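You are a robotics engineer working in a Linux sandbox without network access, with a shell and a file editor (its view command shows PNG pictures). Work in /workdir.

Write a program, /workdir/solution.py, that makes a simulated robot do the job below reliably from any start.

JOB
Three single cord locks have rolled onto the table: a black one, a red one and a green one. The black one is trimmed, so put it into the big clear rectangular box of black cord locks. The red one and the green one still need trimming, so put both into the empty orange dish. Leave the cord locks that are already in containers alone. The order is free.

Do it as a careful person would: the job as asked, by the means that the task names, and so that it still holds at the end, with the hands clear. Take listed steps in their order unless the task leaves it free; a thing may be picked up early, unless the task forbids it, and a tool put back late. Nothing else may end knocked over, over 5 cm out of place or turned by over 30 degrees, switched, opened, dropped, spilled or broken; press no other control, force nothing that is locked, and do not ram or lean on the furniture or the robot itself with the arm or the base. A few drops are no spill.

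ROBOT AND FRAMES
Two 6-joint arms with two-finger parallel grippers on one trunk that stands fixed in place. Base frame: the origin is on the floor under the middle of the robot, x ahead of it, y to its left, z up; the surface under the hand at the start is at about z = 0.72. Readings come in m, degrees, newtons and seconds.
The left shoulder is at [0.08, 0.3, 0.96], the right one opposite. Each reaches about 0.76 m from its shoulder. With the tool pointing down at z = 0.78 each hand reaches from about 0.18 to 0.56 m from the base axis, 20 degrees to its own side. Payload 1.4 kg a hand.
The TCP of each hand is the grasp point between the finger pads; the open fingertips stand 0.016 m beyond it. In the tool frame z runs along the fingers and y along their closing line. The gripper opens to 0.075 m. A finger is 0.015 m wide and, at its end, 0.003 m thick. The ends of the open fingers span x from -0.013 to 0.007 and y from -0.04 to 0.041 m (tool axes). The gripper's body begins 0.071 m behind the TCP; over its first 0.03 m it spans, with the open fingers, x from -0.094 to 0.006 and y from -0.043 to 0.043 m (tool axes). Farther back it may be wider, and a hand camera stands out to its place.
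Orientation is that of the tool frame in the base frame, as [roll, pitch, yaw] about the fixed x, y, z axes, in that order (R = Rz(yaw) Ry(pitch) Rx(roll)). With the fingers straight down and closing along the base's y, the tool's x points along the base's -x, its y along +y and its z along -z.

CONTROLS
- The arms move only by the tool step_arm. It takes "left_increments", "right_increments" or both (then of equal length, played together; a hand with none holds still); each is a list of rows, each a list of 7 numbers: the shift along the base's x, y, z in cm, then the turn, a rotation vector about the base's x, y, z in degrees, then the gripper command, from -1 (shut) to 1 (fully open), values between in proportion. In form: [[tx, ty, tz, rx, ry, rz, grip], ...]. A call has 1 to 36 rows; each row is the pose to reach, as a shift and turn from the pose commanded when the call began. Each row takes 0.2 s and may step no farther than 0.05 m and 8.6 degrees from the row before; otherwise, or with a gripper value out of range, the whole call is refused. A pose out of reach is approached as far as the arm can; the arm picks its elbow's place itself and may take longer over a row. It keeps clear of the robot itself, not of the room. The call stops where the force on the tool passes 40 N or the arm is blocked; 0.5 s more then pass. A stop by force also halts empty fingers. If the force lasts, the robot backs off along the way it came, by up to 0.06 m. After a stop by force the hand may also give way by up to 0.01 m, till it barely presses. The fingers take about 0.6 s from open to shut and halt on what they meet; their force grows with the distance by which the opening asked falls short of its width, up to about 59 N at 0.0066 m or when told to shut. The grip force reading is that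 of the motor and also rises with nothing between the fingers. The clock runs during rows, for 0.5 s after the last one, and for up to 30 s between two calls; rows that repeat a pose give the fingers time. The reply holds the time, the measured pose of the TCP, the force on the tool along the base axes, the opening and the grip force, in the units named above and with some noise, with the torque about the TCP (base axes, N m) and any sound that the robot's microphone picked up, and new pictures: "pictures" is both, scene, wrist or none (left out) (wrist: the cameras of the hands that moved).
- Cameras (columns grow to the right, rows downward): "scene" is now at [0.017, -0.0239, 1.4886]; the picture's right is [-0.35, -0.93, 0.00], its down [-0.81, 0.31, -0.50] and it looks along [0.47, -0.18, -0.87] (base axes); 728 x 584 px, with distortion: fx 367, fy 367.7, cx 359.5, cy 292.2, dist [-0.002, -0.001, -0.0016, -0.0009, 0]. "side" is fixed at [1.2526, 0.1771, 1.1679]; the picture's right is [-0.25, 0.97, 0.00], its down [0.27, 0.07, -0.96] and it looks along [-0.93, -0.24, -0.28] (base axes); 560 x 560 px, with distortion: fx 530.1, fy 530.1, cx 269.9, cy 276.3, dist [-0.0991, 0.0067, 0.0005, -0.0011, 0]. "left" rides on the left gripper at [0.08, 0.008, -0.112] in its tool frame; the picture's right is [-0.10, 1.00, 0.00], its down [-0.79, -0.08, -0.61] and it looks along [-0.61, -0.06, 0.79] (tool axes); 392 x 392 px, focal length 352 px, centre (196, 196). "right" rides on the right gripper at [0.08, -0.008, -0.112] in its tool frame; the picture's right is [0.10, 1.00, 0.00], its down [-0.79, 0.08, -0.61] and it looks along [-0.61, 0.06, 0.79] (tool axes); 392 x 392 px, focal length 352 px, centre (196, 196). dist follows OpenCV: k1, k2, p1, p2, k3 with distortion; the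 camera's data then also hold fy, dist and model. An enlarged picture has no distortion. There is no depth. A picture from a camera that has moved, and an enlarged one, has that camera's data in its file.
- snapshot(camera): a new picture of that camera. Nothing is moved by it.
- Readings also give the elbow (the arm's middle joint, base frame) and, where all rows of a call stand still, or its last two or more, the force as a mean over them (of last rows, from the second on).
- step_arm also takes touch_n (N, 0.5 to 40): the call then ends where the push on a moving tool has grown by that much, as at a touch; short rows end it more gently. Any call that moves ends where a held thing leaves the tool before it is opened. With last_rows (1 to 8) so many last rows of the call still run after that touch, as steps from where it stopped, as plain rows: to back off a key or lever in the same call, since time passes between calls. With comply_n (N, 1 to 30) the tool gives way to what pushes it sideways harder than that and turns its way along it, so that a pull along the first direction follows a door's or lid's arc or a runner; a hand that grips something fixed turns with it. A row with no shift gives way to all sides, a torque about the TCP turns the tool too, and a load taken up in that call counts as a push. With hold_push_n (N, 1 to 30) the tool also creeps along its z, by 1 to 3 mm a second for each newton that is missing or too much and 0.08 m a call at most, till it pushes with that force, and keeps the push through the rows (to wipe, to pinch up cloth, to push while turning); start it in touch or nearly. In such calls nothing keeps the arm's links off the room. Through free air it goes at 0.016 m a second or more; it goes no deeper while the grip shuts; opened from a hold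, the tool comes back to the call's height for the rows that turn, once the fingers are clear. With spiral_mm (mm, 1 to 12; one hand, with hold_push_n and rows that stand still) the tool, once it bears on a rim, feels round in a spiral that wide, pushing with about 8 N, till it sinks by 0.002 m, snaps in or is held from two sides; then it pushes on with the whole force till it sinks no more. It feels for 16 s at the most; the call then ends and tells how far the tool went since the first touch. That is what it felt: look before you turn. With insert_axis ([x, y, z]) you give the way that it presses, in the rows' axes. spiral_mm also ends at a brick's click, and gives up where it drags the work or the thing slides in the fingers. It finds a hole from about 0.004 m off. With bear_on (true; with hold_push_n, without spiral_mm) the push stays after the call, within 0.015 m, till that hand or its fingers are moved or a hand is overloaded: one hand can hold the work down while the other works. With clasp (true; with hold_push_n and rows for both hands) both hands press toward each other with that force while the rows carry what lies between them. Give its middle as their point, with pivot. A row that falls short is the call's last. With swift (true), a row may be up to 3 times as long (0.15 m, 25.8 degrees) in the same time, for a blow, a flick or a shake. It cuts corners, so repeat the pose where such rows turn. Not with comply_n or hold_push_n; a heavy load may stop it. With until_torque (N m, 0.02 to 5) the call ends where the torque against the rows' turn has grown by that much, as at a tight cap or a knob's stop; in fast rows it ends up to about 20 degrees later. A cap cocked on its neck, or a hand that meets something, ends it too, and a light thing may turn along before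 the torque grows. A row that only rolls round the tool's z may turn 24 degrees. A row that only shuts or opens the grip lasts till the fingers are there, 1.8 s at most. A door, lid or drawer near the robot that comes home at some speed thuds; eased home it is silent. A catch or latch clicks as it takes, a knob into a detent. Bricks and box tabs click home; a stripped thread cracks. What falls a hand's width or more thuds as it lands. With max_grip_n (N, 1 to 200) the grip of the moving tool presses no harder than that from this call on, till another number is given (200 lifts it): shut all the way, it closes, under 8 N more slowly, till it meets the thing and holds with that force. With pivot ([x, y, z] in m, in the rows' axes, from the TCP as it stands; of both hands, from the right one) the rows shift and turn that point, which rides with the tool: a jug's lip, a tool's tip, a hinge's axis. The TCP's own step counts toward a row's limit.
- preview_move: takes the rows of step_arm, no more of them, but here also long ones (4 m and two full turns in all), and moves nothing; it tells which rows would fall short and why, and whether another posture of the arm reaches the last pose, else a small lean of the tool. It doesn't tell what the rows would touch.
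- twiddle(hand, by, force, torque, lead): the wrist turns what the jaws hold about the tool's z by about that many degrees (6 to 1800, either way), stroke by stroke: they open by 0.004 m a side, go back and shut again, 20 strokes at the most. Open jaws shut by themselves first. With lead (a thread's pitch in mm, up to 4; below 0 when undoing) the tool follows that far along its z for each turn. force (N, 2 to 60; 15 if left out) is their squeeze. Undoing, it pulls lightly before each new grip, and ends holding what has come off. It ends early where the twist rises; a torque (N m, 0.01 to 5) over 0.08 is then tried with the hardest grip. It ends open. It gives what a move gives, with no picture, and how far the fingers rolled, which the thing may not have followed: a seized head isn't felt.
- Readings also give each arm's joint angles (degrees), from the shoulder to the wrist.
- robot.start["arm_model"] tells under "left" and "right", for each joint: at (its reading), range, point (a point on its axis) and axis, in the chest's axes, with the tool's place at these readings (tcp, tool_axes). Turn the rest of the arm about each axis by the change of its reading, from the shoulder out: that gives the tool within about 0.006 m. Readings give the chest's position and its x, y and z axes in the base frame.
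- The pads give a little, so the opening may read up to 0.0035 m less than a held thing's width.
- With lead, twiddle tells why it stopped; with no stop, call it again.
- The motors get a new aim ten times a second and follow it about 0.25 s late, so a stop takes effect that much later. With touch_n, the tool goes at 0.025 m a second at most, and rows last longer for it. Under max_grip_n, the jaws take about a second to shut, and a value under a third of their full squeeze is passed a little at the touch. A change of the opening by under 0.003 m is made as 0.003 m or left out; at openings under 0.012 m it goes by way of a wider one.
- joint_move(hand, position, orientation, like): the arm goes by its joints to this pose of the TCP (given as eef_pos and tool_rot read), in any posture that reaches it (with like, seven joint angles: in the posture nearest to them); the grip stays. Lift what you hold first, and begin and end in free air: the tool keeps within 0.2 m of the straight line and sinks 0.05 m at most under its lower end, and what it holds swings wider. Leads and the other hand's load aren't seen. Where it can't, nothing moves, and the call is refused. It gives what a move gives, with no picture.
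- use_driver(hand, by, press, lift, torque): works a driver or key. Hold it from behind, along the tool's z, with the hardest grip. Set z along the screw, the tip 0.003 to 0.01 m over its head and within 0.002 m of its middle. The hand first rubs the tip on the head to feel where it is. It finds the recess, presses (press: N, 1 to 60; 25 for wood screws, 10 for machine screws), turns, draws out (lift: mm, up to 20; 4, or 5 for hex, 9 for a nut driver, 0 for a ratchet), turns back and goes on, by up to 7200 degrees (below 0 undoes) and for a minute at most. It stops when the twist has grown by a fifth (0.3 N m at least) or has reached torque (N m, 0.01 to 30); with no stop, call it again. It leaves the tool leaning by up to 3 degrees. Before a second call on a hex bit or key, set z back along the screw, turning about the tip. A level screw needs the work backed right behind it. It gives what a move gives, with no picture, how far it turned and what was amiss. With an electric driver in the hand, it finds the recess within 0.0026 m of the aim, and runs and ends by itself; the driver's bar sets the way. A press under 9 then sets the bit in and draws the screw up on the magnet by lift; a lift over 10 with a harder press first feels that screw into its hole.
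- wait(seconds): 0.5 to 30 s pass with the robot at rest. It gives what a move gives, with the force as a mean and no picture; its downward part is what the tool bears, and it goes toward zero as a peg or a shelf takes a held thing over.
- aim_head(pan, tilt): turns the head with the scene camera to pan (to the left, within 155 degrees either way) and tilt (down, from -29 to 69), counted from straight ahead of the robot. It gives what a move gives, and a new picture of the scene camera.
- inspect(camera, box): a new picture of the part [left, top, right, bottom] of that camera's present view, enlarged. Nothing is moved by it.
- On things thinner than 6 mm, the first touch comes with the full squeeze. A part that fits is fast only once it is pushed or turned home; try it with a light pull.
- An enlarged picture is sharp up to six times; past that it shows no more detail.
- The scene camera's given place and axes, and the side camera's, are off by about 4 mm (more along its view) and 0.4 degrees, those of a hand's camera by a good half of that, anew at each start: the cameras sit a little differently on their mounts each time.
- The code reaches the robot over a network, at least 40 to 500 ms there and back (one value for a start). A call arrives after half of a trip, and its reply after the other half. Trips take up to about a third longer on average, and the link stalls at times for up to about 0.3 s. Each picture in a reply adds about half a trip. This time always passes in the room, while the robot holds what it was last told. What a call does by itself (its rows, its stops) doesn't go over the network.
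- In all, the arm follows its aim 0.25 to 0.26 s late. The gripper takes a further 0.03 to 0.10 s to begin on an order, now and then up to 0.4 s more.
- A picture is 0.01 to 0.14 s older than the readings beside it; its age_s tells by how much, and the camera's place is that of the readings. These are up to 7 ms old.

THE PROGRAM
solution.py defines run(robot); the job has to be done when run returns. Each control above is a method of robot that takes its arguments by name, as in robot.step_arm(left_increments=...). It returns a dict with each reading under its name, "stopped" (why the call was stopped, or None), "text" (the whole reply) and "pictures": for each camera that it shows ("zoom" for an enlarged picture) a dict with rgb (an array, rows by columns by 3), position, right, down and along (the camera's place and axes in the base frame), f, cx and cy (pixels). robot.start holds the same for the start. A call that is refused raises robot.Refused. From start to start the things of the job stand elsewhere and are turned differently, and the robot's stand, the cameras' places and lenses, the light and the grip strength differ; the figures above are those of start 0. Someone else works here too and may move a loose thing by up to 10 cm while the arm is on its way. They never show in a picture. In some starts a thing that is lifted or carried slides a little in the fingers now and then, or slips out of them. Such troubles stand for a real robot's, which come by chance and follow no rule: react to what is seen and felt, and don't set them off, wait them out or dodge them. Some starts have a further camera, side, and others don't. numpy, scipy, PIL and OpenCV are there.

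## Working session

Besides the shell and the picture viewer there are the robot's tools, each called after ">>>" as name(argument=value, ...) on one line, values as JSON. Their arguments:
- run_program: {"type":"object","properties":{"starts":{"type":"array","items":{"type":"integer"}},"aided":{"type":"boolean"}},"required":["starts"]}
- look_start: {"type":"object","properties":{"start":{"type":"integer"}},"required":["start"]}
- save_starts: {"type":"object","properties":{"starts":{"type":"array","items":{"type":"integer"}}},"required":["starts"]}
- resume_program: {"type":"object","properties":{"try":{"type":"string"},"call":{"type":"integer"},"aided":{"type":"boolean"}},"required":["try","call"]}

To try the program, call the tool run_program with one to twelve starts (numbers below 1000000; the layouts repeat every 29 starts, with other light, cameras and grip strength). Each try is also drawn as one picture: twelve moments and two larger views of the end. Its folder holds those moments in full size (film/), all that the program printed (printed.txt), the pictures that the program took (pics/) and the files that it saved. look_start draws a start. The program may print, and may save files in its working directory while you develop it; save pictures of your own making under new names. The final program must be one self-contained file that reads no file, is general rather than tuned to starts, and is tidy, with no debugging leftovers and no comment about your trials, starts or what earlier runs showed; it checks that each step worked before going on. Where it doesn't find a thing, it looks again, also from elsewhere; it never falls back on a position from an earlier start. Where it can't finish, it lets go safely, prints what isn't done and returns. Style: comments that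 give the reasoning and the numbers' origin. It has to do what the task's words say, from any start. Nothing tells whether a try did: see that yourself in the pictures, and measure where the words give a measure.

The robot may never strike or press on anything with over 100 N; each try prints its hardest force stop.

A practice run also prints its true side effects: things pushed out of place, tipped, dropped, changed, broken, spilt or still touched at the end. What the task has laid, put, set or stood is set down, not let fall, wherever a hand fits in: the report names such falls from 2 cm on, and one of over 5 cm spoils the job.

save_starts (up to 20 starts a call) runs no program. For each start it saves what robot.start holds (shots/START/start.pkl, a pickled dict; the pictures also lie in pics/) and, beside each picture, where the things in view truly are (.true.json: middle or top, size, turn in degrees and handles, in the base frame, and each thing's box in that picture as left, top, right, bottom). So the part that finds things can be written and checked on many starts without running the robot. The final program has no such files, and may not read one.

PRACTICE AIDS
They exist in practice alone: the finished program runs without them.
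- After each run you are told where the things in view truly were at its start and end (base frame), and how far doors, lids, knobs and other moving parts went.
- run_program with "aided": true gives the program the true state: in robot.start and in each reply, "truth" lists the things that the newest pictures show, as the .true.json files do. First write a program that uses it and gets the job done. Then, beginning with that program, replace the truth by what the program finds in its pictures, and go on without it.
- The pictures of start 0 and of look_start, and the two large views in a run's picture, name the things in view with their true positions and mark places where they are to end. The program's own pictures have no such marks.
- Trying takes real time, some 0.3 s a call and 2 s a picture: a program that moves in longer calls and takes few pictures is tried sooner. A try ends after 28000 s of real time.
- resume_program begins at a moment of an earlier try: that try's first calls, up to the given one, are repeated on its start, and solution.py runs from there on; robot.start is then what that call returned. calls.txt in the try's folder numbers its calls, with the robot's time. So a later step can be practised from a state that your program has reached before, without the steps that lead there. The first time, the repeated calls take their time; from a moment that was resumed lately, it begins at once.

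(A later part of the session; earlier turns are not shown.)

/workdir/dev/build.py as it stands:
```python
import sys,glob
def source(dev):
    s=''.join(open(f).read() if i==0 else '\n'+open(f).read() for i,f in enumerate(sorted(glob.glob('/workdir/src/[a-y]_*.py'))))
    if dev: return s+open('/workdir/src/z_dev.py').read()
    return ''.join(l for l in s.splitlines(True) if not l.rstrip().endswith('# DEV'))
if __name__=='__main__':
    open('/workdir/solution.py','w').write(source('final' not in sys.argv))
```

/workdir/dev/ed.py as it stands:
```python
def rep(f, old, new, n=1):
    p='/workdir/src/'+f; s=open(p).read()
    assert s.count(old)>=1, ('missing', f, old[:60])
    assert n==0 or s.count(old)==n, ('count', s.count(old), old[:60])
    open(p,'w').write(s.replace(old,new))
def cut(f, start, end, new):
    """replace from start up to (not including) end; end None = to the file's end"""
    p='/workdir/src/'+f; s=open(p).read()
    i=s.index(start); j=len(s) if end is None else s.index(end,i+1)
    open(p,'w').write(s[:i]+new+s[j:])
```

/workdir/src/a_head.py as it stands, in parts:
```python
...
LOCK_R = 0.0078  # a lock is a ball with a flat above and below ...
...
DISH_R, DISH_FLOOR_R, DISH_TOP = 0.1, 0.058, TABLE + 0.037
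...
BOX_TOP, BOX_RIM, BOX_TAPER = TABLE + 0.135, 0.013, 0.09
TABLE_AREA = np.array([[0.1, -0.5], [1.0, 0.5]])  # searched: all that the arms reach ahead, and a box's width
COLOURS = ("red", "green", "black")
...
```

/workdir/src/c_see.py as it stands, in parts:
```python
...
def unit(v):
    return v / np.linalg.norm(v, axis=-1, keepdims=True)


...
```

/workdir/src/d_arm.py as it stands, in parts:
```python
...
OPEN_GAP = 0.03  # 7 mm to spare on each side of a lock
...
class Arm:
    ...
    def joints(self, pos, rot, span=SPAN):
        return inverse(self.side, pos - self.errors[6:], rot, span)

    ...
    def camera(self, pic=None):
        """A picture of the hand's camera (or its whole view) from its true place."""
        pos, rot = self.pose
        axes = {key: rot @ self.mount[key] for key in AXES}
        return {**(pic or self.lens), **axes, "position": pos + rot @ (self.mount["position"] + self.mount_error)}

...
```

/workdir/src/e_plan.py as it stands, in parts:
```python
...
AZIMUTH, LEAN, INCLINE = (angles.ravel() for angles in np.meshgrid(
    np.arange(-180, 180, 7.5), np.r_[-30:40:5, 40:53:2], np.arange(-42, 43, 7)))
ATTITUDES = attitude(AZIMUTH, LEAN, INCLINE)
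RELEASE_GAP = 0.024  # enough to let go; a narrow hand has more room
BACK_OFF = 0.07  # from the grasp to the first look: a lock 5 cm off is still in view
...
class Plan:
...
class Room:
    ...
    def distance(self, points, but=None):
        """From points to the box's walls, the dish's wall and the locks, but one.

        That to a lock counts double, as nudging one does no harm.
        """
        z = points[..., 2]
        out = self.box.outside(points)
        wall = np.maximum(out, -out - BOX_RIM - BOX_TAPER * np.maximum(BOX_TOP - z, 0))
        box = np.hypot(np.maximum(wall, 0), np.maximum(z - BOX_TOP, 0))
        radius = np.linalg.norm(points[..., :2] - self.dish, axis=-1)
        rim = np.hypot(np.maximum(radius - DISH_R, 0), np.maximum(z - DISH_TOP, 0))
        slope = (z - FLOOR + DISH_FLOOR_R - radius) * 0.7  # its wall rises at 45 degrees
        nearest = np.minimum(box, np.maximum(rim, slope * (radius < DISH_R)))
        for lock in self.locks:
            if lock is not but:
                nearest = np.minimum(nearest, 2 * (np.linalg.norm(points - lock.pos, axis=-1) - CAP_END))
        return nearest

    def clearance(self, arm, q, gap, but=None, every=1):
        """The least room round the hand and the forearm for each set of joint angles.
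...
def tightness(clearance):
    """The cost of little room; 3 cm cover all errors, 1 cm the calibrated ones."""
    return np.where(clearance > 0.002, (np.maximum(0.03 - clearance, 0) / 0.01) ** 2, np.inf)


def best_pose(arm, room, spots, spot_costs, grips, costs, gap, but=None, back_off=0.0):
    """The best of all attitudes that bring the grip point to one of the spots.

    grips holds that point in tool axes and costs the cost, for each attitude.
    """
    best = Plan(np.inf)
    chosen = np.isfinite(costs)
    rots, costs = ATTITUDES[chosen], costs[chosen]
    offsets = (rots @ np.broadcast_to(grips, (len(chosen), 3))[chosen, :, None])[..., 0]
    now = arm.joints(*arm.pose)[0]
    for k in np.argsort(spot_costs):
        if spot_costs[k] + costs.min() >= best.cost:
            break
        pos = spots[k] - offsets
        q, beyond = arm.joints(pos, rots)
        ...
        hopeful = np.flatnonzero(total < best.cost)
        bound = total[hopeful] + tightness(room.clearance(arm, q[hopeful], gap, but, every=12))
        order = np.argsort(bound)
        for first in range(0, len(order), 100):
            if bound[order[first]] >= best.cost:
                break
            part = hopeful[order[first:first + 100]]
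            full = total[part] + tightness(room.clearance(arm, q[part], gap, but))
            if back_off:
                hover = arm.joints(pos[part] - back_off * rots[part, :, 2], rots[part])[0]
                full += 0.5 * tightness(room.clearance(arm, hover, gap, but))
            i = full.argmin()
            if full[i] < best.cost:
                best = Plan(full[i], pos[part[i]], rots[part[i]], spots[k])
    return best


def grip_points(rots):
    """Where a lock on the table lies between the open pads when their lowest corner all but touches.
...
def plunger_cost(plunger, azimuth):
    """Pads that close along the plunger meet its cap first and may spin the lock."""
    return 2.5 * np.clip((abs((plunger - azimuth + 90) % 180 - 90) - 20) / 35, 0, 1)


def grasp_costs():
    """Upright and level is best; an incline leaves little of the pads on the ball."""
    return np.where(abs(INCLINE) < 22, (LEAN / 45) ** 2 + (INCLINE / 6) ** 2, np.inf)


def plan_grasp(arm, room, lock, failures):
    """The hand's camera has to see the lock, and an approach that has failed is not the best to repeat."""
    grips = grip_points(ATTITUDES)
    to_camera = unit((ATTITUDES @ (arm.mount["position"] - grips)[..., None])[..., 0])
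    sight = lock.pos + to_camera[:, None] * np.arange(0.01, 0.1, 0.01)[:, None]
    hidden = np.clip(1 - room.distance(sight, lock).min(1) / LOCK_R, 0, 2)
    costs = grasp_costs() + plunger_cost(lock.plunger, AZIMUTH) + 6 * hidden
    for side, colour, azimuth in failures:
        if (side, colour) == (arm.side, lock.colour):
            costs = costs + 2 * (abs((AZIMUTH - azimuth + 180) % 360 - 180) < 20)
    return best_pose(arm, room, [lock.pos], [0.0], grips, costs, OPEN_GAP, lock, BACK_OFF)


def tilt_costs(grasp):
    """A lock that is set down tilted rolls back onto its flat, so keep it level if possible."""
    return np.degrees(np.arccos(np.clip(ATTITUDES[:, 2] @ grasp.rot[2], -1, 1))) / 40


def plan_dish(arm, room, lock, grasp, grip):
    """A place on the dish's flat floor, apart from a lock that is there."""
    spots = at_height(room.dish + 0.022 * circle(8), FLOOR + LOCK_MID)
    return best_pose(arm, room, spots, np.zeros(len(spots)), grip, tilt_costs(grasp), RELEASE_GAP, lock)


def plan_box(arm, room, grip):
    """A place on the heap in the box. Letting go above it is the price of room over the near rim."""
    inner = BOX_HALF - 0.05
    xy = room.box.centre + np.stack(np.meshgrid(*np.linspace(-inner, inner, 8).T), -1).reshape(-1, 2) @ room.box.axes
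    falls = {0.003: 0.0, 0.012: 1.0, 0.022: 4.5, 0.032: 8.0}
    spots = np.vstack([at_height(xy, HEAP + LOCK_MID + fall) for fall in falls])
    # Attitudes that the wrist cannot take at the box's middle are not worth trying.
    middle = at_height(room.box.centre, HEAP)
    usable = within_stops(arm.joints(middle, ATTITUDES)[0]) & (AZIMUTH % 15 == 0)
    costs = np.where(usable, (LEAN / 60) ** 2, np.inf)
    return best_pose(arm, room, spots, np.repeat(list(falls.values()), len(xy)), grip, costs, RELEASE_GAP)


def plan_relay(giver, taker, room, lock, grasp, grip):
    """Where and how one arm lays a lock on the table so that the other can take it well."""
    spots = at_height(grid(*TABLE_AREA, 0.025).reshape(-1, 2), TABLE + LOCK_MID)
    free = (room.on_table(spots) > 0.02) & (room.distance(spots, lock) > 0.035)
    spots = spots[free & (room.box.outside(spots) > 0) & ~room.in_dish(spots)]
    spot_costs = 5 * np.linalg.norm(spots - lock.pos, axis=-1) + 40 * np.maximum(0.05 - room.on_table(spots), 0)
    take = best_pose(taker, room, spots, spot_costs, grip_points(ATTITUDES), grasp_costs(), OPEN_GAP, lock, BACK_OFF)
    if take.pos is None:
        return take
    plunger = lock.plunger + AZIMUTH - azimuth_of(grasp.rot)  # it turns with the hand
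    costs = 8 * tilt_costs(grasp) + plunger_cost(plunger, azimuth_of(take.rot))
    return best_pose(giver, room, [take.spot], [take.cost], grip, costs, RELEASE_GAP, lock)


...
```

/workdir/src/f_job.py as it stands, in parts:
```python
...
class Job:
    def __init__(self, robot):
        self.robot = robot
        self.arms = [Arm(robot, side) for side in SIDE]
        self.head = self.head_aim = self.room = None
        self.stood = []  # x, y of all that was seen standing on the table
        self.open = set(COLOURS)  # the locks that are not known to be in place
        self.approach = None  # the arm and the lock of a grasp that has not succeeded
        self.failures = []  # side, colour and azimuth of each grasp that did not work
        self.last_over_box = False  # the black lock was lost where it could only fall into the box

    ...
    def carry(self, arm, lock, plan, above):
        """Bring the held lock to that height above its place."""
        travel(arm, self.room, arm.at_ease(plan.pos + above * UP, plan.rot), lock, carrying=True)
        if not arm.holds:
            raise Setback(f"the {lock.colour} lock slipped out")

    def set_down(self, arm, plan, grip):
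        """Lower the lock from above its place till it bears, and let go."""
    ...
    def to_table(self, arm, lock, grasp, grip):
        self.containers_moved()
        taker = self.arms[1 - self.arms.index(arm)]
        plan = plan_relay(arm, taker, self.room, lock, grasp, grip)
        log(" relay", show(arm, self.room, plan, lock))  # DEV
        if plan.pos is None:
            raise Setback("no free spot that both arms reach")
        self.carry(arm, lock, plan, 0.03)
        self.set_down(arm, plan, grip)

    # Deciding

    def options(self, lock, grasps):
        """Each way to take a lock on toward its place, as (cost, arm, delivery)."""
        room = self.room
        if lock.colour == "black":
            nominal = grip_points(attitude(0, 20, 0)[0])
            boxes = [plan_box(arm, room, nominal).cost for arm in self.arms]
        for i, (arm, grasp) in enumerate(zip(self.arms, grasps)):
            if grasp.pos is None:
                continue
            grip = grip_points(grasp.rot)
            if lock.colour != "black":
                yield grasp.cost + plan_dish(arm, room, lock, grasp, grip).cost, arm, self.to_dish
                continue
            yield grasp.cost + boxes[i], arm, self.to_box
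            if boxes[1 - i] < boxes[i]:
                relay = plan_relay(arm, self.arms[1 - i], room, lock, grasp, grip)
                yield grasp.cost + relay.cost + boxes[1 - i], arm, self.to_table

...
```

```bash
cd /workdir && python3 - <<'E'
import sys; sys.path.insert(0,'dev')
from ed import *
rep('a_head.py','TABLE_AREA =','TRUNK_X, TRUNK_TOP = 0.18, 0.9  # of the space that the robot keeps free round itself, from preview_move\nTABLE_AREA =')
rep('e_plan.py','''"""From points to the box's walls, the dish's wall and the locks, but one.''','''"""From points to the box's walls, the dish's wall, the robot's trunk and the locks, but one.''')
rep('e_plan.py','''        nearest = np.minimum(box, np.maximum(rim, slope * (radius < DISH_R)))
''','''        trunk = np.hypot(np.maximum(points[..., 0] - TRUNK_X, 0), np.maximum(z - TRUNK_TOP, 0))
        nearest = np.min([box, np.maximum(rim, slope * (radius < DISH_R)), trunk], 0)
''')
rep('e_plan.py','''def best_pose(arm, room, spots, spot_costs, grips, costs, gap, but=None, back_off=0.0):''','''def approach_costs(arm, room, lock, spot, pos, rots):
    """A grasp also needs room where its approach begins, and a free view from the hand's camera."""
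    hover = arm.joints(pos - BACK_OFF * rots[..., 2], rots)[0]
    sight = spot + unit(pos + rots @ arm.mount["position"] - spot)[:, None] * np.arange(0.01, 0.1, 0.01)[:, None]
    hidden = np.clip(1 - room.distance(sight, lock).min(1) / LOCK_R, 0, 2)
    return 0.5 * tightness(room.clearance(arm, hover, OPEN_GAP, lock)) + 6 * hidden


def best_pose(arm, room, spots, spot_costs, grips, costs, but=None, grasping=False):''')
rep('e_plan.py','''    best = Plan(np.inf)
    chosen''','''    best, gap = Plan(np.inf), OPEN_GAP if grasping else RELEASE_GAP
    chosen''')
cut('e_plan.py','            if back_off:','            i = full.argmin()','''            if grasping:
                full += approach_costs(arm, room, but, spots[k], pos[part], rots[part])
''')
cut('e_plan.py','def plan_grasp','def tilt_costs','''def plan_grasp(arm, room, lock, failures):
    """The best grasp; one from a side that has failed before counts as worse."""
    costs = grasp_costs() + plunger_cost(lock.plunger, AZIMUTH)
    for side, colour, azimuth in failures:
        if (side, colour) == (arm.side, lock.colour):
            costs += 2 * (abs((AZIMUTH - azimuth + 180) % 360 - 180) < 20)
    return best_pose(arm, room, [lock.pos], [0.0], grip_points(ATTITUDES), costs, lock, grasping=True)


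''')
rep('e_plan.py','tilt_costs(grasp), RELEASE_GAP, lock)','tilt_costs(grasp), lock)')
rep('e_plan.py','grip, costs, RELEASE_GAP)','grip, costs)')
rep('e_plan.py','grasp_costs(), OPEN_GAP, lock, BACK_OFF)','grasp_costs(), lock, grasping=True)')
rep('e_plan.py','grip, costs, RELEASE_GAP, lock)','grip, costs, lock)')
rep('f_job.py','''        self.last_over_box = False ''','''        self.relays = 0  # how often the black lock was laid down for the other arm
        self.last_over_box = False ''')
rep('f_job.py','''        self.carry(arm, lock, plan, 0.03)
        self.set_down(arm, plan, grip)
''','''        self.carry(arm, lock, plan, 0.03)
        self.set_down(arm, plan, grip)
        self.relays += 1
''')
rep('f_job.py','yield grasp.cost + relay.cost + boxes[1 - i], arm','yield grasp.cost + relay.cost + boxes[1 - i] + 4 * self.relays, arm')
E
python3 dev/build.py; time python3 dev/t_plan.py 7 8 10 11 12 13 15 16 19 20 22 23 24 25 26 2 | grep -v "^options" | sed 's/== \([0-9]*\) options.*/== \1/;s/  */ /g' | cut -c1-150
```

```text
== 7 b l c5 [606 87 726] A-82 L44 I0 b-10.2 cl22 > table c1.7 [500 100 726.4] A-68 L44 I0 b-151.3 cl25.1
b r c0.6 [500 100 726.4] A38 L30 I0 b-26.5 cl33.6 > box c0.9 [ 710 -120.9 760.4] A-90 L5 I42 b-32.5 cl24.7
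== 8 b l c0.7 [588 204 726] A105 L-10 I0 b-28.9 cl55.5 > box c2.1 [ 620.5 -116.6 760.4] A-150 L-5 I42 b-14.3 cl19.2
== 10 b l c0.2 [555 156 726] A0 L15 I0 b-39.7 cl57.3 > table c1.6 [450 25 726.4] A-112 L15 I0 b-61.6 cl25.7
b r c0.3 [450 25 726.4] A68 L10 I0 b-26.4 cl31.4 > box c0.6 [ 693.1 -140.1 760.4] A-90 L5 I35 b-29.4 cl28.8
== 11 b l c0.1 [520 243 726] A-15 L5 I0 b-48.8 cl63.1 > table c2.3 [450 -25 726.4] A-105 L5 I0 b-16.9 cl35.2
b r c0.4 [450 -25 726.4] A75 L10 I0 b-56.9 cl27.4 > box c0.6 [ 687.2 -103.8 760.4] A-90 L-5 I35 b-31.7 cl29.9
== 12 b l c1.3 [502 150 726] A8 L0 I0 b-28 cl19.9 > box c1.4 [639.5 -66.6 760.4] A75 L10 I-42 b-12.9 cl24.3
== 13 b l c3.7 [703 184 726] A-15 L42 I0 b-15.6 cl28.1 > table c7.2 [500 -75 726.4] A-45 L42 I14 b-93.9 cl24.2
b r c1.6 [500 -75 726.4] A30 L44 I0 b-182.4 cl22.4 > box c2.9 [711.9 -48.4 769.4] A75 L35 I-35 b-8 cl21.2
== 15 b l c1.3 [585 136 726] A90 L-20 I0 b-8.9 cl38 > table c1.4 [425 75 726.4] A52 L-20 I0 b-75.3 cl37.9
b r c0.1 [425 75 726.4] A45 L15 I0 b-32.8 cl29.1 > box c0.3 [ 576.9 -176.1 760.4] A45 L10 I-14 b-30.2 cl28.2
== 16 b l c2.1 [611 173 726] A105 L-20 I0 b-17.2 cl38 > box c0.7 [ 601.8 -107.7 760.4] A75 L0 I-42 b-30.2 cl27.4
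== 19 b l c3.7 [651 105 726] A-22 L46 I-7 b-58.9 cl19 > table c4.1 [475 -50 726.4] A45 L44 I-7 b-14.1 cl24.8
b r c0.9 [475 -50 726.4] A45 L40 I0 b-173.4 cl29.7 > box c0.9 [ 708.5 -114.4 760.4] A-90 L-5 I35 b-14.3 cl27.4
== 20 b l c0.7 [624 67 726] A-15 L35 I0 b-31 cl48.3 > table c1.4 [500 25 726.4] A-8 L35 I0 b-113.1 cl38.4
b r c0.2 [500 25 726.4] A30 L20 I0 b-30.9 cl47.3 > box c0.4 [ 644.5 -297.7 760.4] A-60 L15 I21 b-38.1 cl30.8
== 22 b l c0.1 [501 127 726] A-15 L5 I0 b-38.5 cl30.4 > table c1.8 [475 100 726.4] A30 L5 I0 b-60.7 cl34.3
b r c0.5 [475 100 726.4] A38 L25 I0 b-23.3 cl30.4 > box c0.6 [657.3 -96.7 760.4] A-90 L-10 I28 b-36.5 cl28.2
== 23 b r c1.1 [509 167 726] A45 L42 I0 b-21.6 cl28.4 > box c0.4 [ 667.5 -103 760.4] A90 L10 I-35 b-33.4 cl28.2
r l c4.8 [662 108 726] A-60 L44 I0 b-6.6 cl24.1 > dish c0.9 [ 392.6 -102.6 730.4] A-45 L35 I0 b-119.5 cl21
== 24 b l c1.3 [585 28 726] A-75 L42 I0 b-31.6 cl27.5 > table c2.7 [600 50 726.4] A0 L42 I0 b-61.6 cl27
b r c1.9 [600 50 726.4] A0 L44 I0 b-10.1 cl25.1 > box c0.4 [ 678.4 -169.1 760.4] A90 L5 I-35 b-38.2 cl29.5
== 25 b l c0.7 [550 95 726] A90 L-10 I0 b-30.6 cl35.8 > table c1.3 [500 75 726.4] A60 L-10 I0 b-28.5 cl47.5
b r c0.5 [500 75 726.4] A38 L25 I0 b-21.9 cl32 > box c0.5 [ 685.4 -137.7 760.4] A-75 L0 I35 b-30.6 cl30.2
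== 26 b l c0.2 [552 66 726] A-22 L20 I0 b-33.3 cl65.1 > table c1 [500 25 726.4] A30 L20 I0 b-35.4 cl42.3
b r c0.2 [500 25 726.4] A38 L20 I0 b-31.2 cl47.9 > box c0.7 [ 707.9 -202.7 760.4] A105 L10 I-35 b-26.3 cl29.2
== 2 b l c1.1 [482 175 726] A52 L-20 I0 b-34.5 cl25.8 > box c0.9 [644 -48.4 760.4] A60 L10 I-42 b-26.3 cl25
real	1m47.815s
user	1m45.186s
sys	0m1.023s
```

```bash
cd /workdir && wc -l src/*.py && cat src/a_head.py src/b_kin.py
```

```text
   56 src/a_head.py
  108 src/b_kin.py
  290 src/c_see.py
  228 src/d_arm.py
  223 src/e_plan.py
  345 src/f_job.py
   22 src/z_dev.py
 1272 total
"""Sort three loose cord locks: black into the clear box, red and green into the dish.

The head camera finds the box, the dish and the locks. A hand's camera then
guides its fingers onto a lock, and the same views calibrate the arm, whose
readings are some degrees off. The box is deep and far, so as a rule only one
arm fits into it: the other one first lays the black lock where that arm can
take it.
"""
from dataclasses import dataclass

import cv2
import numpy as np
from scipy.ndimage import gaussian_filter1d
from scipy.optimize import least_squares
from scipy.spatial import ConvexHull
from scipy.spatial.transform import Rotation

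# Sizes in metres, measured in enlarged pictures and by touch.
TABLE = 0.72
FLOOR = TABLE + 0.004  # inside the dish
HEAP = TABLE + 0.031  # the top of the two layers of locks in the box
LOCK_R = 0.0078  # a lock is a ball with a flat above and below ...
LOCK_MID = 0.0064  # ... so that its middle is this high over what it lies on,
CAP_END, CAP_R = 0.0128, 0.0045  # and its sprung plunger ends in a cap
DISH_R, DISH_FLOOR_R, DISH_TOP = 0.1, 0.058, TABLE + 0.037
BOX_HALF = np.array([0.1565, 0.1425])  # to the outside of the rim
BOX_TOP, BOX_RIM, BOX_TAPER = TABLE + 0.135, 0.013, 0.09
TRUNK_X, TRUNK_TOP = 0.18, 0.9  # of the space that the robot keeps free round itself, from preview_move
TABLE_AREA = np.array([[0.1, -0.5], [1.0, 0.5]])  # searched: all that the arms reach ahead, and a box's width
COLOURS = ("red", "green", "black")


@dataclass(eq=False)
class Lock:
    colour: str
    pos: np.ndarray  # the ball's middle
    plunger: float  # azimuth of the plunger, degrees
    by_head: bool  # found by the head camera, so fit to calibrate an arm


@dataclass
class Box:
    centre: np.ndarray  # x, y
    axes: np.ndarray  # rows: along the long side, along the short side

    def local(self, points):
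        return (points[..., :2] - self.centre) @ self.axes.T

    def outside(self, points):
        """Level distance from the rim's outline, negative within it."""
        over = abs(self.local(points)) - BOX_HALF
        return np.linalg.norm(np.maximum(over, 0), axis=-1) + np.minimum(over.max(-1), 0)

    def corners(self, inset=0.0):
        signs = np.array([[1, 1], [1, -1], [-1, -1], [-1, 1]])
        return self.centre + (signs * (BOX_HALF - inset)) @ self.axes

# ---------------------------------------------------------------- arm geometry

SIDE = {"left": 1, "right": -1}
# From robot.start["arm_model"]: upper arm, forearm, pitch joint to wrist
# centre, wrist centre to TCP along the tool's z and along its x.
UPPER, FORE, WRIST, HAND, HAND_X = 0.264, 0.2522, 0.074, 0.1664, 0.044
# Shoulder to pitch joint at the most: just short of straight, and on the way,
# where the sag must not push a command out of reach nor the elbow snap through.
SPAN, EASY_SPAN = 0.5145, 0.502
TIP, TIP_HALF = 0.016, 0.0053  # the fingertips' z in tool axes, and half their width
# Degrees, as counted in forward(): within the stops by more than the readings'
# errors, and with the turret and the elbow well clear of the robot's trunk.
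JOINT_RANGE = np.radians([[-80, -25, -150, -96, -70, -112], [80, 110, 0, 68, 70, 112]])
UP = np.array([0.0, 0.0, 1.0])


def dot(a, b):
    return (a * b).sum(-1)


def turret(side):
    """Where the arm's upright first axis stands, at the shoulder's height."""
    return np.array([0.06, 0.3 * SIDE[side], 0.96])


def in_plane(azimuth, elevation):
    return np.stack([np.cos(elevation) * np.cos(azimuth),
                     np.cos(elevation) * np.sin(azimuth), np.sin(elevation)], -1)


def forward(side, q):
    """Tool pose for q = (turret, shoulder, elbow, pitch, yaw, roll) in radians.

    Also gives the elbow, the pitch joint and the wrist centre.
    """
    azimuth, yaw, roll = q[..., 0], q[..., 4:5], q[..., 5:6]
    slope = np.cumsum(q[..., 1:4], -1)
    out, link = in_plane(azimuth, 0 * azimuth), in_plane(azimuth, slope[..., 2])
    across = np.cross(UP, out)
    elbow = turret(side) + 0.02 * out + UPPER * in_plane(azimuth, slope[..., 0])
    pitch = elbow + FORE * in_plane(azimuth, slope[..., 1])
    wrist = pitch + WRIST * link
    z = np.cos(yaw) * link + np.sin(yaw) * across
    x = np.cross(across, link)
    x = np.cos(roll) * x + np.sin(roll) * np.cross(z, x)
    rot = np.stack([x, np.cross(z, x), z], -1)
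    return wrist + HAND_X * x + HAND * z, rot, (elbow, pitch, wrist)


def inverse(side, pos, rot, span=SPAN):
    """Joint angles (elbow up) and by how much the pose lies out of reach.

    That is negative within reach. A pose that is too far is drawn in toward the turret.
    """
    x, z = rot[..., 0], rot[..., 2]
    wrist = pos - HAND_X * x - HAND * z - turret(side)
    azimuth = np.arctan2(wrist[..., 1], wrist[..., 0])
    out = in_plane(azimuth, 0 * azimuth)
    across = np.cross(UP, out)
    slope = np.arctan2(z[..., 2], dot(z, out))
    slope = np.where(slope > np.pi / 2, slope - 2 * np.pi, slope)
    link = in_plane(azimuth, slope)
    x0 = np.cross(across, link)
    pitch = wrist - WRIST * link - 0.02 * out
    far, high = dot(pitch, out), pitch[..., 2]
    beyond = far - np.sqrt(np.maximum(span ** 2 - high ** 2, 0))
    far = far - np.maximum(beyond, 0)
    span2 = far ** 2 + high ** 2
    elbow = -np.arccos(np.clip((span2 - UPPER ** 2 - FORE ** 2) / (2 * UPPER * FORE), -1, 1))
    shoulder = np.arctan2(high, far) - np.arctan2(FORE * np.sin(elbow), UPPER + FORE * np.cos(elbow))
    q = np.stack([azimuth, shoulder, elbow, slope - shoulder - elbow,
                  np.arcsin(np.clip(dot(z, across), -1, 1)),
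                  np.arctan2(dot(x, np.cross(z, x0)), dot(x, x0))], -1)
    return q, beyond


def within_stops(q):
    return ((q > JOINT_RANGE[0]) & (q < JOINT_RANGE[1])).all(-1)


def attitude(azimuth, lean, incline):
    """Tool axes with the fingers leaning from straight down toward an azimuth.

    Degrees. The camera trails underneath, and the closing line runs across
    that azimuth, inclined from level by the last angle.
    """
    angles = np.stack(np.broadcast_arrays(azimuth, incline, 180.0 - np.asarray(lean)), -1)
    return Rotation.from_euler("ZXY", angles.reshape(-1, 3), degrees=True).as_matrix()


def hand_spheres(side, gap):
    """The hand as spheres (x, y, z, radius in tool axes), from its data sheet and pictures."""
    lines = [[(-0.044, 0, -0.09, 0.031), (-0.044, 0, -HAND, 0.038)],  # motors
             [(0, 0, -0.117, 0.006), (0.075, 0.008 * SIDE[side], -0.117, 0.006)]]  # camera stalk
    for sign in (-1, 1):
        finger = [(0.011, 0.035, -0.055), (0.009, 0.02, -0.025), (0.007, 0.005, 0), (0.005, 0.003, TIP),
                  (-0.006, 0.003, TIP), (-0.02, 0.006, 0), (-0.045, 0.015, -0.03), (-0.09, 0.035, -0.055)]
        lines.append([(x, sign * (gap / 2 + y), z, 0) for x, y, z in finger + finger[:1]])
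        lines.append([(x, sign * 0.048, -0.07, 0.006) for x in (-0.09, 0.004)])
    lines += [[(x, y, -0.07, 0.006) for y in (-0.048, 0.048)] for x in (-0.09, 0.004)]
    spheres = [np.array([(0.088, 0.008 * SIDE[side], -0.12, 0.016)])]  # camera
    for line in map(np.array, lines):
        for a, b in zip(line, line[1:]):
            # No gap may be wider than the box's rim, or that could slip through.
            count = int(np.linalg.norm(b[:3] - a[:3]) / (0.012 + a[3])) + 2
            spheres.append(np.linspace(a, b, count))
    return np.unique(np.vstack(spheres).round(5), axis=0)
```

```bash
cd /workdir && cat src/c_see.py
```

```text
# -------------------------------------------------------------------- pictures

AXES = ("right", "down", "along")
CELL = LOCK_R / 8  # of the views in which locks are sought


def at_height(xy, z):
    xy = np.asarray(xy, float)[..., :2]
    return np.concatenate([xy, np.full(xy.shape[:-1] + (1,), z)], -1)


def unit(v):
    return v / np.linalg.norm(v, axis=-1, keepdims=True)


def circle(count):
    angles = np.arange(count) * 2 * np.pi / count
    return np.stack([np.cos(angles), np.sin(angles)], -1)


def grid(low, high, step):
    return np.stack(np.meshgrid(np.arange(low[0], high[0], step),
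                                np.arange(low[1], high[1], step), indexing="ij"), -1)


def project(pic, points):
    """Pixels of base-frame points; enlarged pictures have no distortion."""
    d = points - pic["position"]
    depth = np.maximum(d @ pic["along"], 1e-3)
    return np.stack([pic["cx"] + pic["f"] * (d @ pic["right"]) / depth,
                     pic["cy"] + pic["f"] * (d @ pic["down"]) / depth], -1)


def sample(image, pixels):
    """Values at a 2-D array of pixel places, 0 outside the picture."""
    pixels = (pixels - 0.5).astype(np.float32)
    return cv2.remap(image.astype(np.float32), pixels[..., 0], pixels[..., 1], cv2.INTER_LINEAR)


def enlarge(robot, camera, view, size, points, margin):
    """A new picture of the part of a camera's view that shows the points and a margin round them."""
    pixels = project(view, points)
    border = margin * view["f"] / np.linalg.norm(points - view["position"], axis=-1).min()
    limit = np.array([size[1], size[0]])
    low = np.clip(pixels.min(0) - border, 0, limit - 40)
    high = np.clip(pixels.max(0) + border, low + 40, limit)
    return robot.inspect(camera=camera, box=[int(v) for v in (*low, *high)])["pictures"]["zoom"]


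def top_view(pic, z, step):
    """The picture as laid on a level plane over the table, and each cell's x, y."""
    cells = grid(*TABLE_AREA, step)
    return sample(pic["rgb"], project(pic, at_height(cells, z))), cells


def disc_kernel(inner, outer):
    """Mean over a ring, radii in cells."""
    n = int(np.ceil(outer))
    radius = np.hypot(*np.mgrid[-n:n + 1, -n:n + 1])
    ring = ((radius >= inner) & (radius <= outer)).astype(np.float32)
    return ring / ring.sum()


def paleness(rgb, colour):
    """High on wood, yellow sheet and dish, low on a lock of that colour; a ratio ignores shadows."""
    r, g = (rgb[..., i].astype(np.float32) + 8 for i in (0, 1))
    return {"red": g / r, "green": r / g, "black": r}[colour]


def colour_of(rgb):
    r, g, b = np.asarray(rgb, float) + 4
    if r > 1.9 * g and r > 1.5 * b:
        return "red"
    if g > 1.45 * r and g > 1.12 * b:
        return "green"
    return "black" if b > 0.65 * max(r, g) else None


def find_dish(pic):
    """The middle of the orange disc of the dish's size, or None."""
    step = 0.002
    view, cells = top_view(pic, DISH_TOP, step)
    r, g, b = np.moveaxis(view, -1, 0) + 1
    # Red things in the room have less green, brown wood has less blue.
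    orange = ((r > 1.5 * g) & (g > 0.24 * r) & (b > 0.14 * r) & (r > 1.6 * b) & (r > 90)).astype(np.float32)
    inside, rim, around = (cv2.filter2D(orange, -1, disc_kernel(a / step, c / step), borderType=cv2.BORDER_CONSTANT)
                           for a, c in ((0, DISH_R), (DISH_R - 0.01, DISH_R), (DISH_R, DISH_R + 0.01)))
    score = inside + rim - 2 * around
    best = np.unravel_index(score.argmax(), score.shape)
    return cells[best] if score[best] > 0.9 else None


def rim_contrast(pic, blue, centres, yaw):
    """How well a box's rim fits at each centre: 0 not at all, 1 all round.

    The rim is a band of double plastic, bluer than what lies beside it. On the
    side that faces the camera its skirt hides the edge, so that one is left out.
    """
    axes = np.array([[np.cos(yaw), np.sin(yaw)], [-np.sin(yaw), np.cos(yaw)]])
    along = np.linspace(-0.85, 0.85, 14)[:, None]
    view = unit(np.mean(centres, 0) - pic["position"][:2])
    total = weight = 0
    for i, sign in ((0, 1), (0, -1), (1, 1), (1, -1)):
        normal = sign * axes[i]
        edge = centres[:, None] + BOX_HALF[i] * normal + along * BOX_HALF[1 - i] * axes[1 - i]
        for inset, away in ((0.0, normal), (BOX_RIM, -normal)):
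            if away @ view > -0.3:
                on, off = (sample(blue, project(pic, at_height(edge - inset * normal + d * away, BOX_TOP)))
                           for d in (-0.003, 0.003))
                total = total + np.tanh((on - off) / 0.08).mean(-1)
                weight += 1
    return total / weight, axes


def find_box(pic, known=None):
    """The box from its rim, searched around each large heap of black, or None.

    A known box is kept while a good part of its rim still fits: an arm may hide the rest.
    """
    step = 0.004
    view, cells = top_view(pic, HEAP, step)
    black = ((view[..., 0] < 60) & (view[..., 2] > 1.15 * view[..., 0] + 2)).astype(np.float32)
    heap = cv2.filter2D(black, -1, disc_kernel(0, 0.11 / step), borderType=cv2.BORDER_CONSTANT)
    blue = np.log(cv2.GaussianBlur(pic["rgb"][..., 2].astype(np.float32), (0, 0), 1.0) + 20)
    best_score, best_box = 0.4, None
    if known:
        score = rim_contrast(pic, blue, known.centre[None], np.arctan2(*known.axes[0, ::-1]))[0][0]
        log("   known box", score * 100)  # DEV
        if score > 0.35:
            return known
    while heap.max() > 0.25:
        centre = cells[np.unravel_index(heap.argmax(), heap.shape)]
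        heap[np.linalg.norm(cells - centre, axis=-1) < 0.2] = 0
        yaw = 0.0
        for reach, fine, turn, fine_turn in ((0.09, 0.004, 90, 2.0), (0.005, 0.001, 2, 0.5)):
            offsets = np.arange(-reach, reach + fine / 2, fine)
            centres = centre + np.stack(np.meshgrid(offsets, offsets), -1).reshape(-1, 2)
            yaws = yaw + np.radians(np.arange(-turn, turn + fine_turn / 2, fine_turn))
            fits = [rim_contrast(pic, blue, centres, a) for a in yaws]
            scores = np.array([fit[0] for fit in fits])
            i, j = np.unravel_index(scores.argmax(), scores.shape)
            yaw, centre = yaws[i], centres[j]
        if scores[i, j] > best_score:
            best_score, best_box = scores[i, j], Box(centre, fits[i][1])
    return best_box


def spots_of(view, colour):
    """Row, column and contrast of each lock-sized spot of a colour in a view of CELL-sized cells."""
    radius = LOCK_R / CELL
    pale = np.log(paleness(view, colour))
    contrast = cv2.filter2D(pale, -1, disc_kernel(1.4 * radius, 2 * radius))
    contrast -= cv2.filter2D(pale, -1, disc_kernel(0, 0.75 * radius))
    peaks = (contrast > 0.25) & (contrast == cv2.dilate(contrast, np.ones((int(2 * radius),) * 2)))
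    mean = cv2.filter2D(view, -1, disc_kernel(0, 0.7 * radius))
    return [(i, j, contrast[i, j]) for i, j in zip(*np.nonzero(peaks)) if colour_of(mean[i, j]) == colour]


def loose_spots(pic, colour):
    """The x, y of what may be a single lock of a colour on the table, the most distinct first."""
    view, cells = top_view(pic, TABLE + LOCK_MID, CELL)
    spots = []
    for i, j, contrast in spots_of(view, colour):
        core, ground = (sample(view, (np.array([j, i]) + 0.5 + share * LOCK_R / CELL * circle(24))[None])[0]
                        for share in (0.5, 1.75))
        # The plunger, a neighbour or the table's edge may darken part of the
        # ground round it. A blue ground is another container, not the table or the dish.
        paler = paleness(ground, colour) > 1.3 * paleness(core, colour).mean()
        bare = np.mean(paler & (ground[:, 2] < 1.3 * ground[:, 0]))
        if bare > 0.55:
            spots.append((bare * contrast, cells[i, j]))
    return [xy for _, xy in sorted(spots, key=lambda spot: -spot[0])]


def facing_plane(pic, point):
    """Two unit vectors across the line of sight to a point, and its range."""
    sight = unit(point - pic["position"])
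    right = unit(np.cross(pic["down"], sight))
    return np.array([right, np.cross(sight, right)]), np.linalg.norm(point - pic["position"])


def rough_circle(pic, guess, plane, spokes):
    """Middle and radius, in lock radii, of the circle with an edge all round, or None."""
    cells = 32  # to a radius
    patch = sample(pic["rgb"], project(pic, guess + grid((-2, -2), (2, 2), 1 / cells) @ plane * LOCK_R))
    brightness = cv2.GaussianBlur(patch.mean(-1), (0, 0), 5)[..., None] + 15
    best = np.array([0.0, 0.0, 1.0])
    for step, blur, count in ((0.05, 1.5, (23, 23, 9)), (0.015, 0.8, (11, 11, 9))):
        circles = best + step * (np.indices(count).reshape(3, -1).T - np.array(count) // 2)
        points = (circles[:, None, :2] + circles[:, None, 2:] * spokes + 2) * cells
        slopes = [sample(slope, points[..., ::-1] + 0.5) for slope in
                  np.gradient(cv2.GaussianBlur(patch, (0, 0), blur) / brightness, axis=(0, 1))]
        across, along = (np.linalg.norm(slopes[0] * way[:, :1] + slopes[1] * way[:, 1:], axis=-1)
                         for way in (spokes, spokes[:, ::-1] * [1, -1]))
        edges = np.maximum(across - along, 0)
        i = np.log1p(edges / 0.05).mean(1).argmax()
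        best = circles[i]
    # Locks reach 0.07 to 0.3 here, other dark things 0.03 at the most.
    return best if np.median(edges[i]) > 0.045 else None


def fit_ball(pic, guess):
    """A lock's middle from its outline, whose size gives the range, or None.

    The glossy rim mirrors the ground, so the strongest edge lies some per cent
    inside the outline. That is the sharpest one, seen when averaged along arcs.
    """
    plane, distance = facing_plane(pic, guess)
    spokes = circle(72)
    ball = abs(spokes @ plane[:, 2]) < LOCK_MID / LOCK_R  # the other spokes end at a flat
    best = rough_circle(pic, guess, plane, spokes[ball])
    if best is None:
        return None
    step = max(0.25 * distance / pic["f"] / LOCK_R, 0.005)  # a quarter of a pixel
    changes = np.indices((21, 21, 31)).reshape(3, -1).T - [10, 10, 12]
    outward = np.round(changes[:, 2:] + changes[:, :2] @ spokes[ball].T).astype(int)
    for _ in range(2):
        points = best[:2] + circle(360)[:, None] * (best[2] + step * np.arange(-50, 51))[:, None]
        rings = sample(pic["rgb"], project(pic, guess + points @ plane * LOCK_R)) ** 2  # light, undoing the gamma
        arcs = gaussian_filter1d(rings, 3, axis=0, mode="wrap")[::5][ball]
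        fine, broad = (gaussian_filter1d(arcs, width, axis=1, order=1) for width in (2, 5))
        sharp = np.linalg.norm(fine - broad, axis=-1)
        votes = np.log1p(sharp / (np.median(sharp, 1, keepdims=True) + 1e-9))
        best = best + step * changes[votes[np.arange(len(arcs)), 50 + outward].mean(1).argmax()]
    sight = unit(guess + LOCK_R * best[:2] @ plane - pic["position"])
    return pic["position"] + sight * np.hypot(distance / best[2], LOCK_R)


def find_lock(pic, guess, reach, colour):
    """The middle of the lock of that colour nearest to the line of sight to a point, or None."""
    half = reach + 2 * LOCK_R
    cells = guess + grid((-half, -half), (half, half), CELL) @ facing_plane(pic, guess)[0]
    spots = [cells[i, j] for i, j, _ in spots_of(sample(pic["rgb"], project(pic, cells)), colour)
             if np.linalg.norm(cells[i, j] - guess) < reach]
    for spot in sorted(spots, key=lambda spot: np.linalg.norm(spot - guess)):
        middle = fit_ball(pic, spot)
        if middle is not None:
            return fit_ball(pic, middle)
    return None


def plunger_azimuth(pic, middle, colour):
    """The level direction in which the plunger best explains the dark beside the ball."""
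    plane, _ = facing_plane(pic, middle)
    scale = 20 / LOCK_R  # cells per metre
    offsets = np.stack(np.meshgrid(np.arange(-40, 41), np.arange(-40, 41)), -1) / scale
    pale = np.log(paleness(sample(pic["rgb"], project(pic, middle + offsets @ plane)), colour))
    radius = np.linalg.norm(offsets, axis=-1) / LOCK_R
    beside = (radius > 1.05) & (radius < 2)
    dark = np.clip(0.5 * (np.median(pale[radius < 0.9]) + np.median(pale[beside])) - pale, -0.3, 0.3)
    scores, azimuths = [], np.arange(0, 360, 4)
    for azimuth in np.radians(azimuths):
        axis = in_plane(azimuth, 0.0)
        ring = CAP_R * circle(12) @ np.array([np.cross(UP, axis), UP])
        outline = np.vstack([ring + CAP_END * axis, 0.8 * ring + 0.007 * axis]) @ plane.T
        mask = np.zeros(pale.shape, np.uint8)
        cv2.fillConvexPoly(mask, cv2.convexHull(np.round(outline * scale + 40).astype(np.int32)), 1)
        scores.append(dark[beside & (mask > 0)].sum())
    return float(azimuths[np.argmax(scores)])


def find_fingertips(pic, gap):
    """How far the hand's camera sits from its given place, or None; all in tool axes.

    Each fingertip's outline is slid over the picture till it lies on the edge
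    from dark to bright; the two shifts and their difference give all three axes.
    """
    bright = np.log(cv2.GaussianBlur(pic["rgb"][..., 0].astype(np.float32), (0, 0), 1.0) + 10)
    pixel = pic["f"] / 0.15 / 1000  # pixels to a millimetre at the fingertips
    steps = np.arange(-7, 7.01, 0.125) * pixel
    shifts = np.stack(np.meshgrid(steps, steps), -1).reshape(-1, 2)
    tips, seen = [], []
    for sign in (-1, 1):
        # Outer edge, end and back edge of a finger, as averaged from many pictures.
        outline = np.array([[7.0, 4.6, 0], [5.0, 3.3, 16], [4.6, 0.5, 16], [-5.6, 0.5, 16], [-11.7, 0.5, 7.5]]) / 1000
        outline[:, 1] = sign * (outline[:, 1] + gap / 2)
        corners = project(pic, outline)
        part = np.linspace(0.1, 0.9, 6)[:, None, None]
        points = (corners[:-1] + part * np.diff(corners, axis=0)).reshape(-1, 2)
        normals = np.tile(unit(np.diff(corners, axis=0))[:, ::-1] * [1, -1], (6, 1))
        normals *= np.sign(dot(normals, points - corners.mean(0)))[:, None] * 0.4 * pixel
        rise = sample(bright, points + shifts[:, None] + normals) - sample(bright, points + shifts[:, None] - normals)
        score = np.tanh(rise / 0.4).mean(1)
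        if score.max() < 0.5:
            return None
        tips.append(outline[2])
        seen.append(corners[2] + shifts[score.argmax()])
    fit = least_squares(lambda mm: (project(pic, tips - mm / 1000) - seen).ravel() / pixel, np.zeros(3))
    return fit.x / 1000 if abs(fit.fun).max() < 0.5 and abs(fit.x).max() < 12 else None
```

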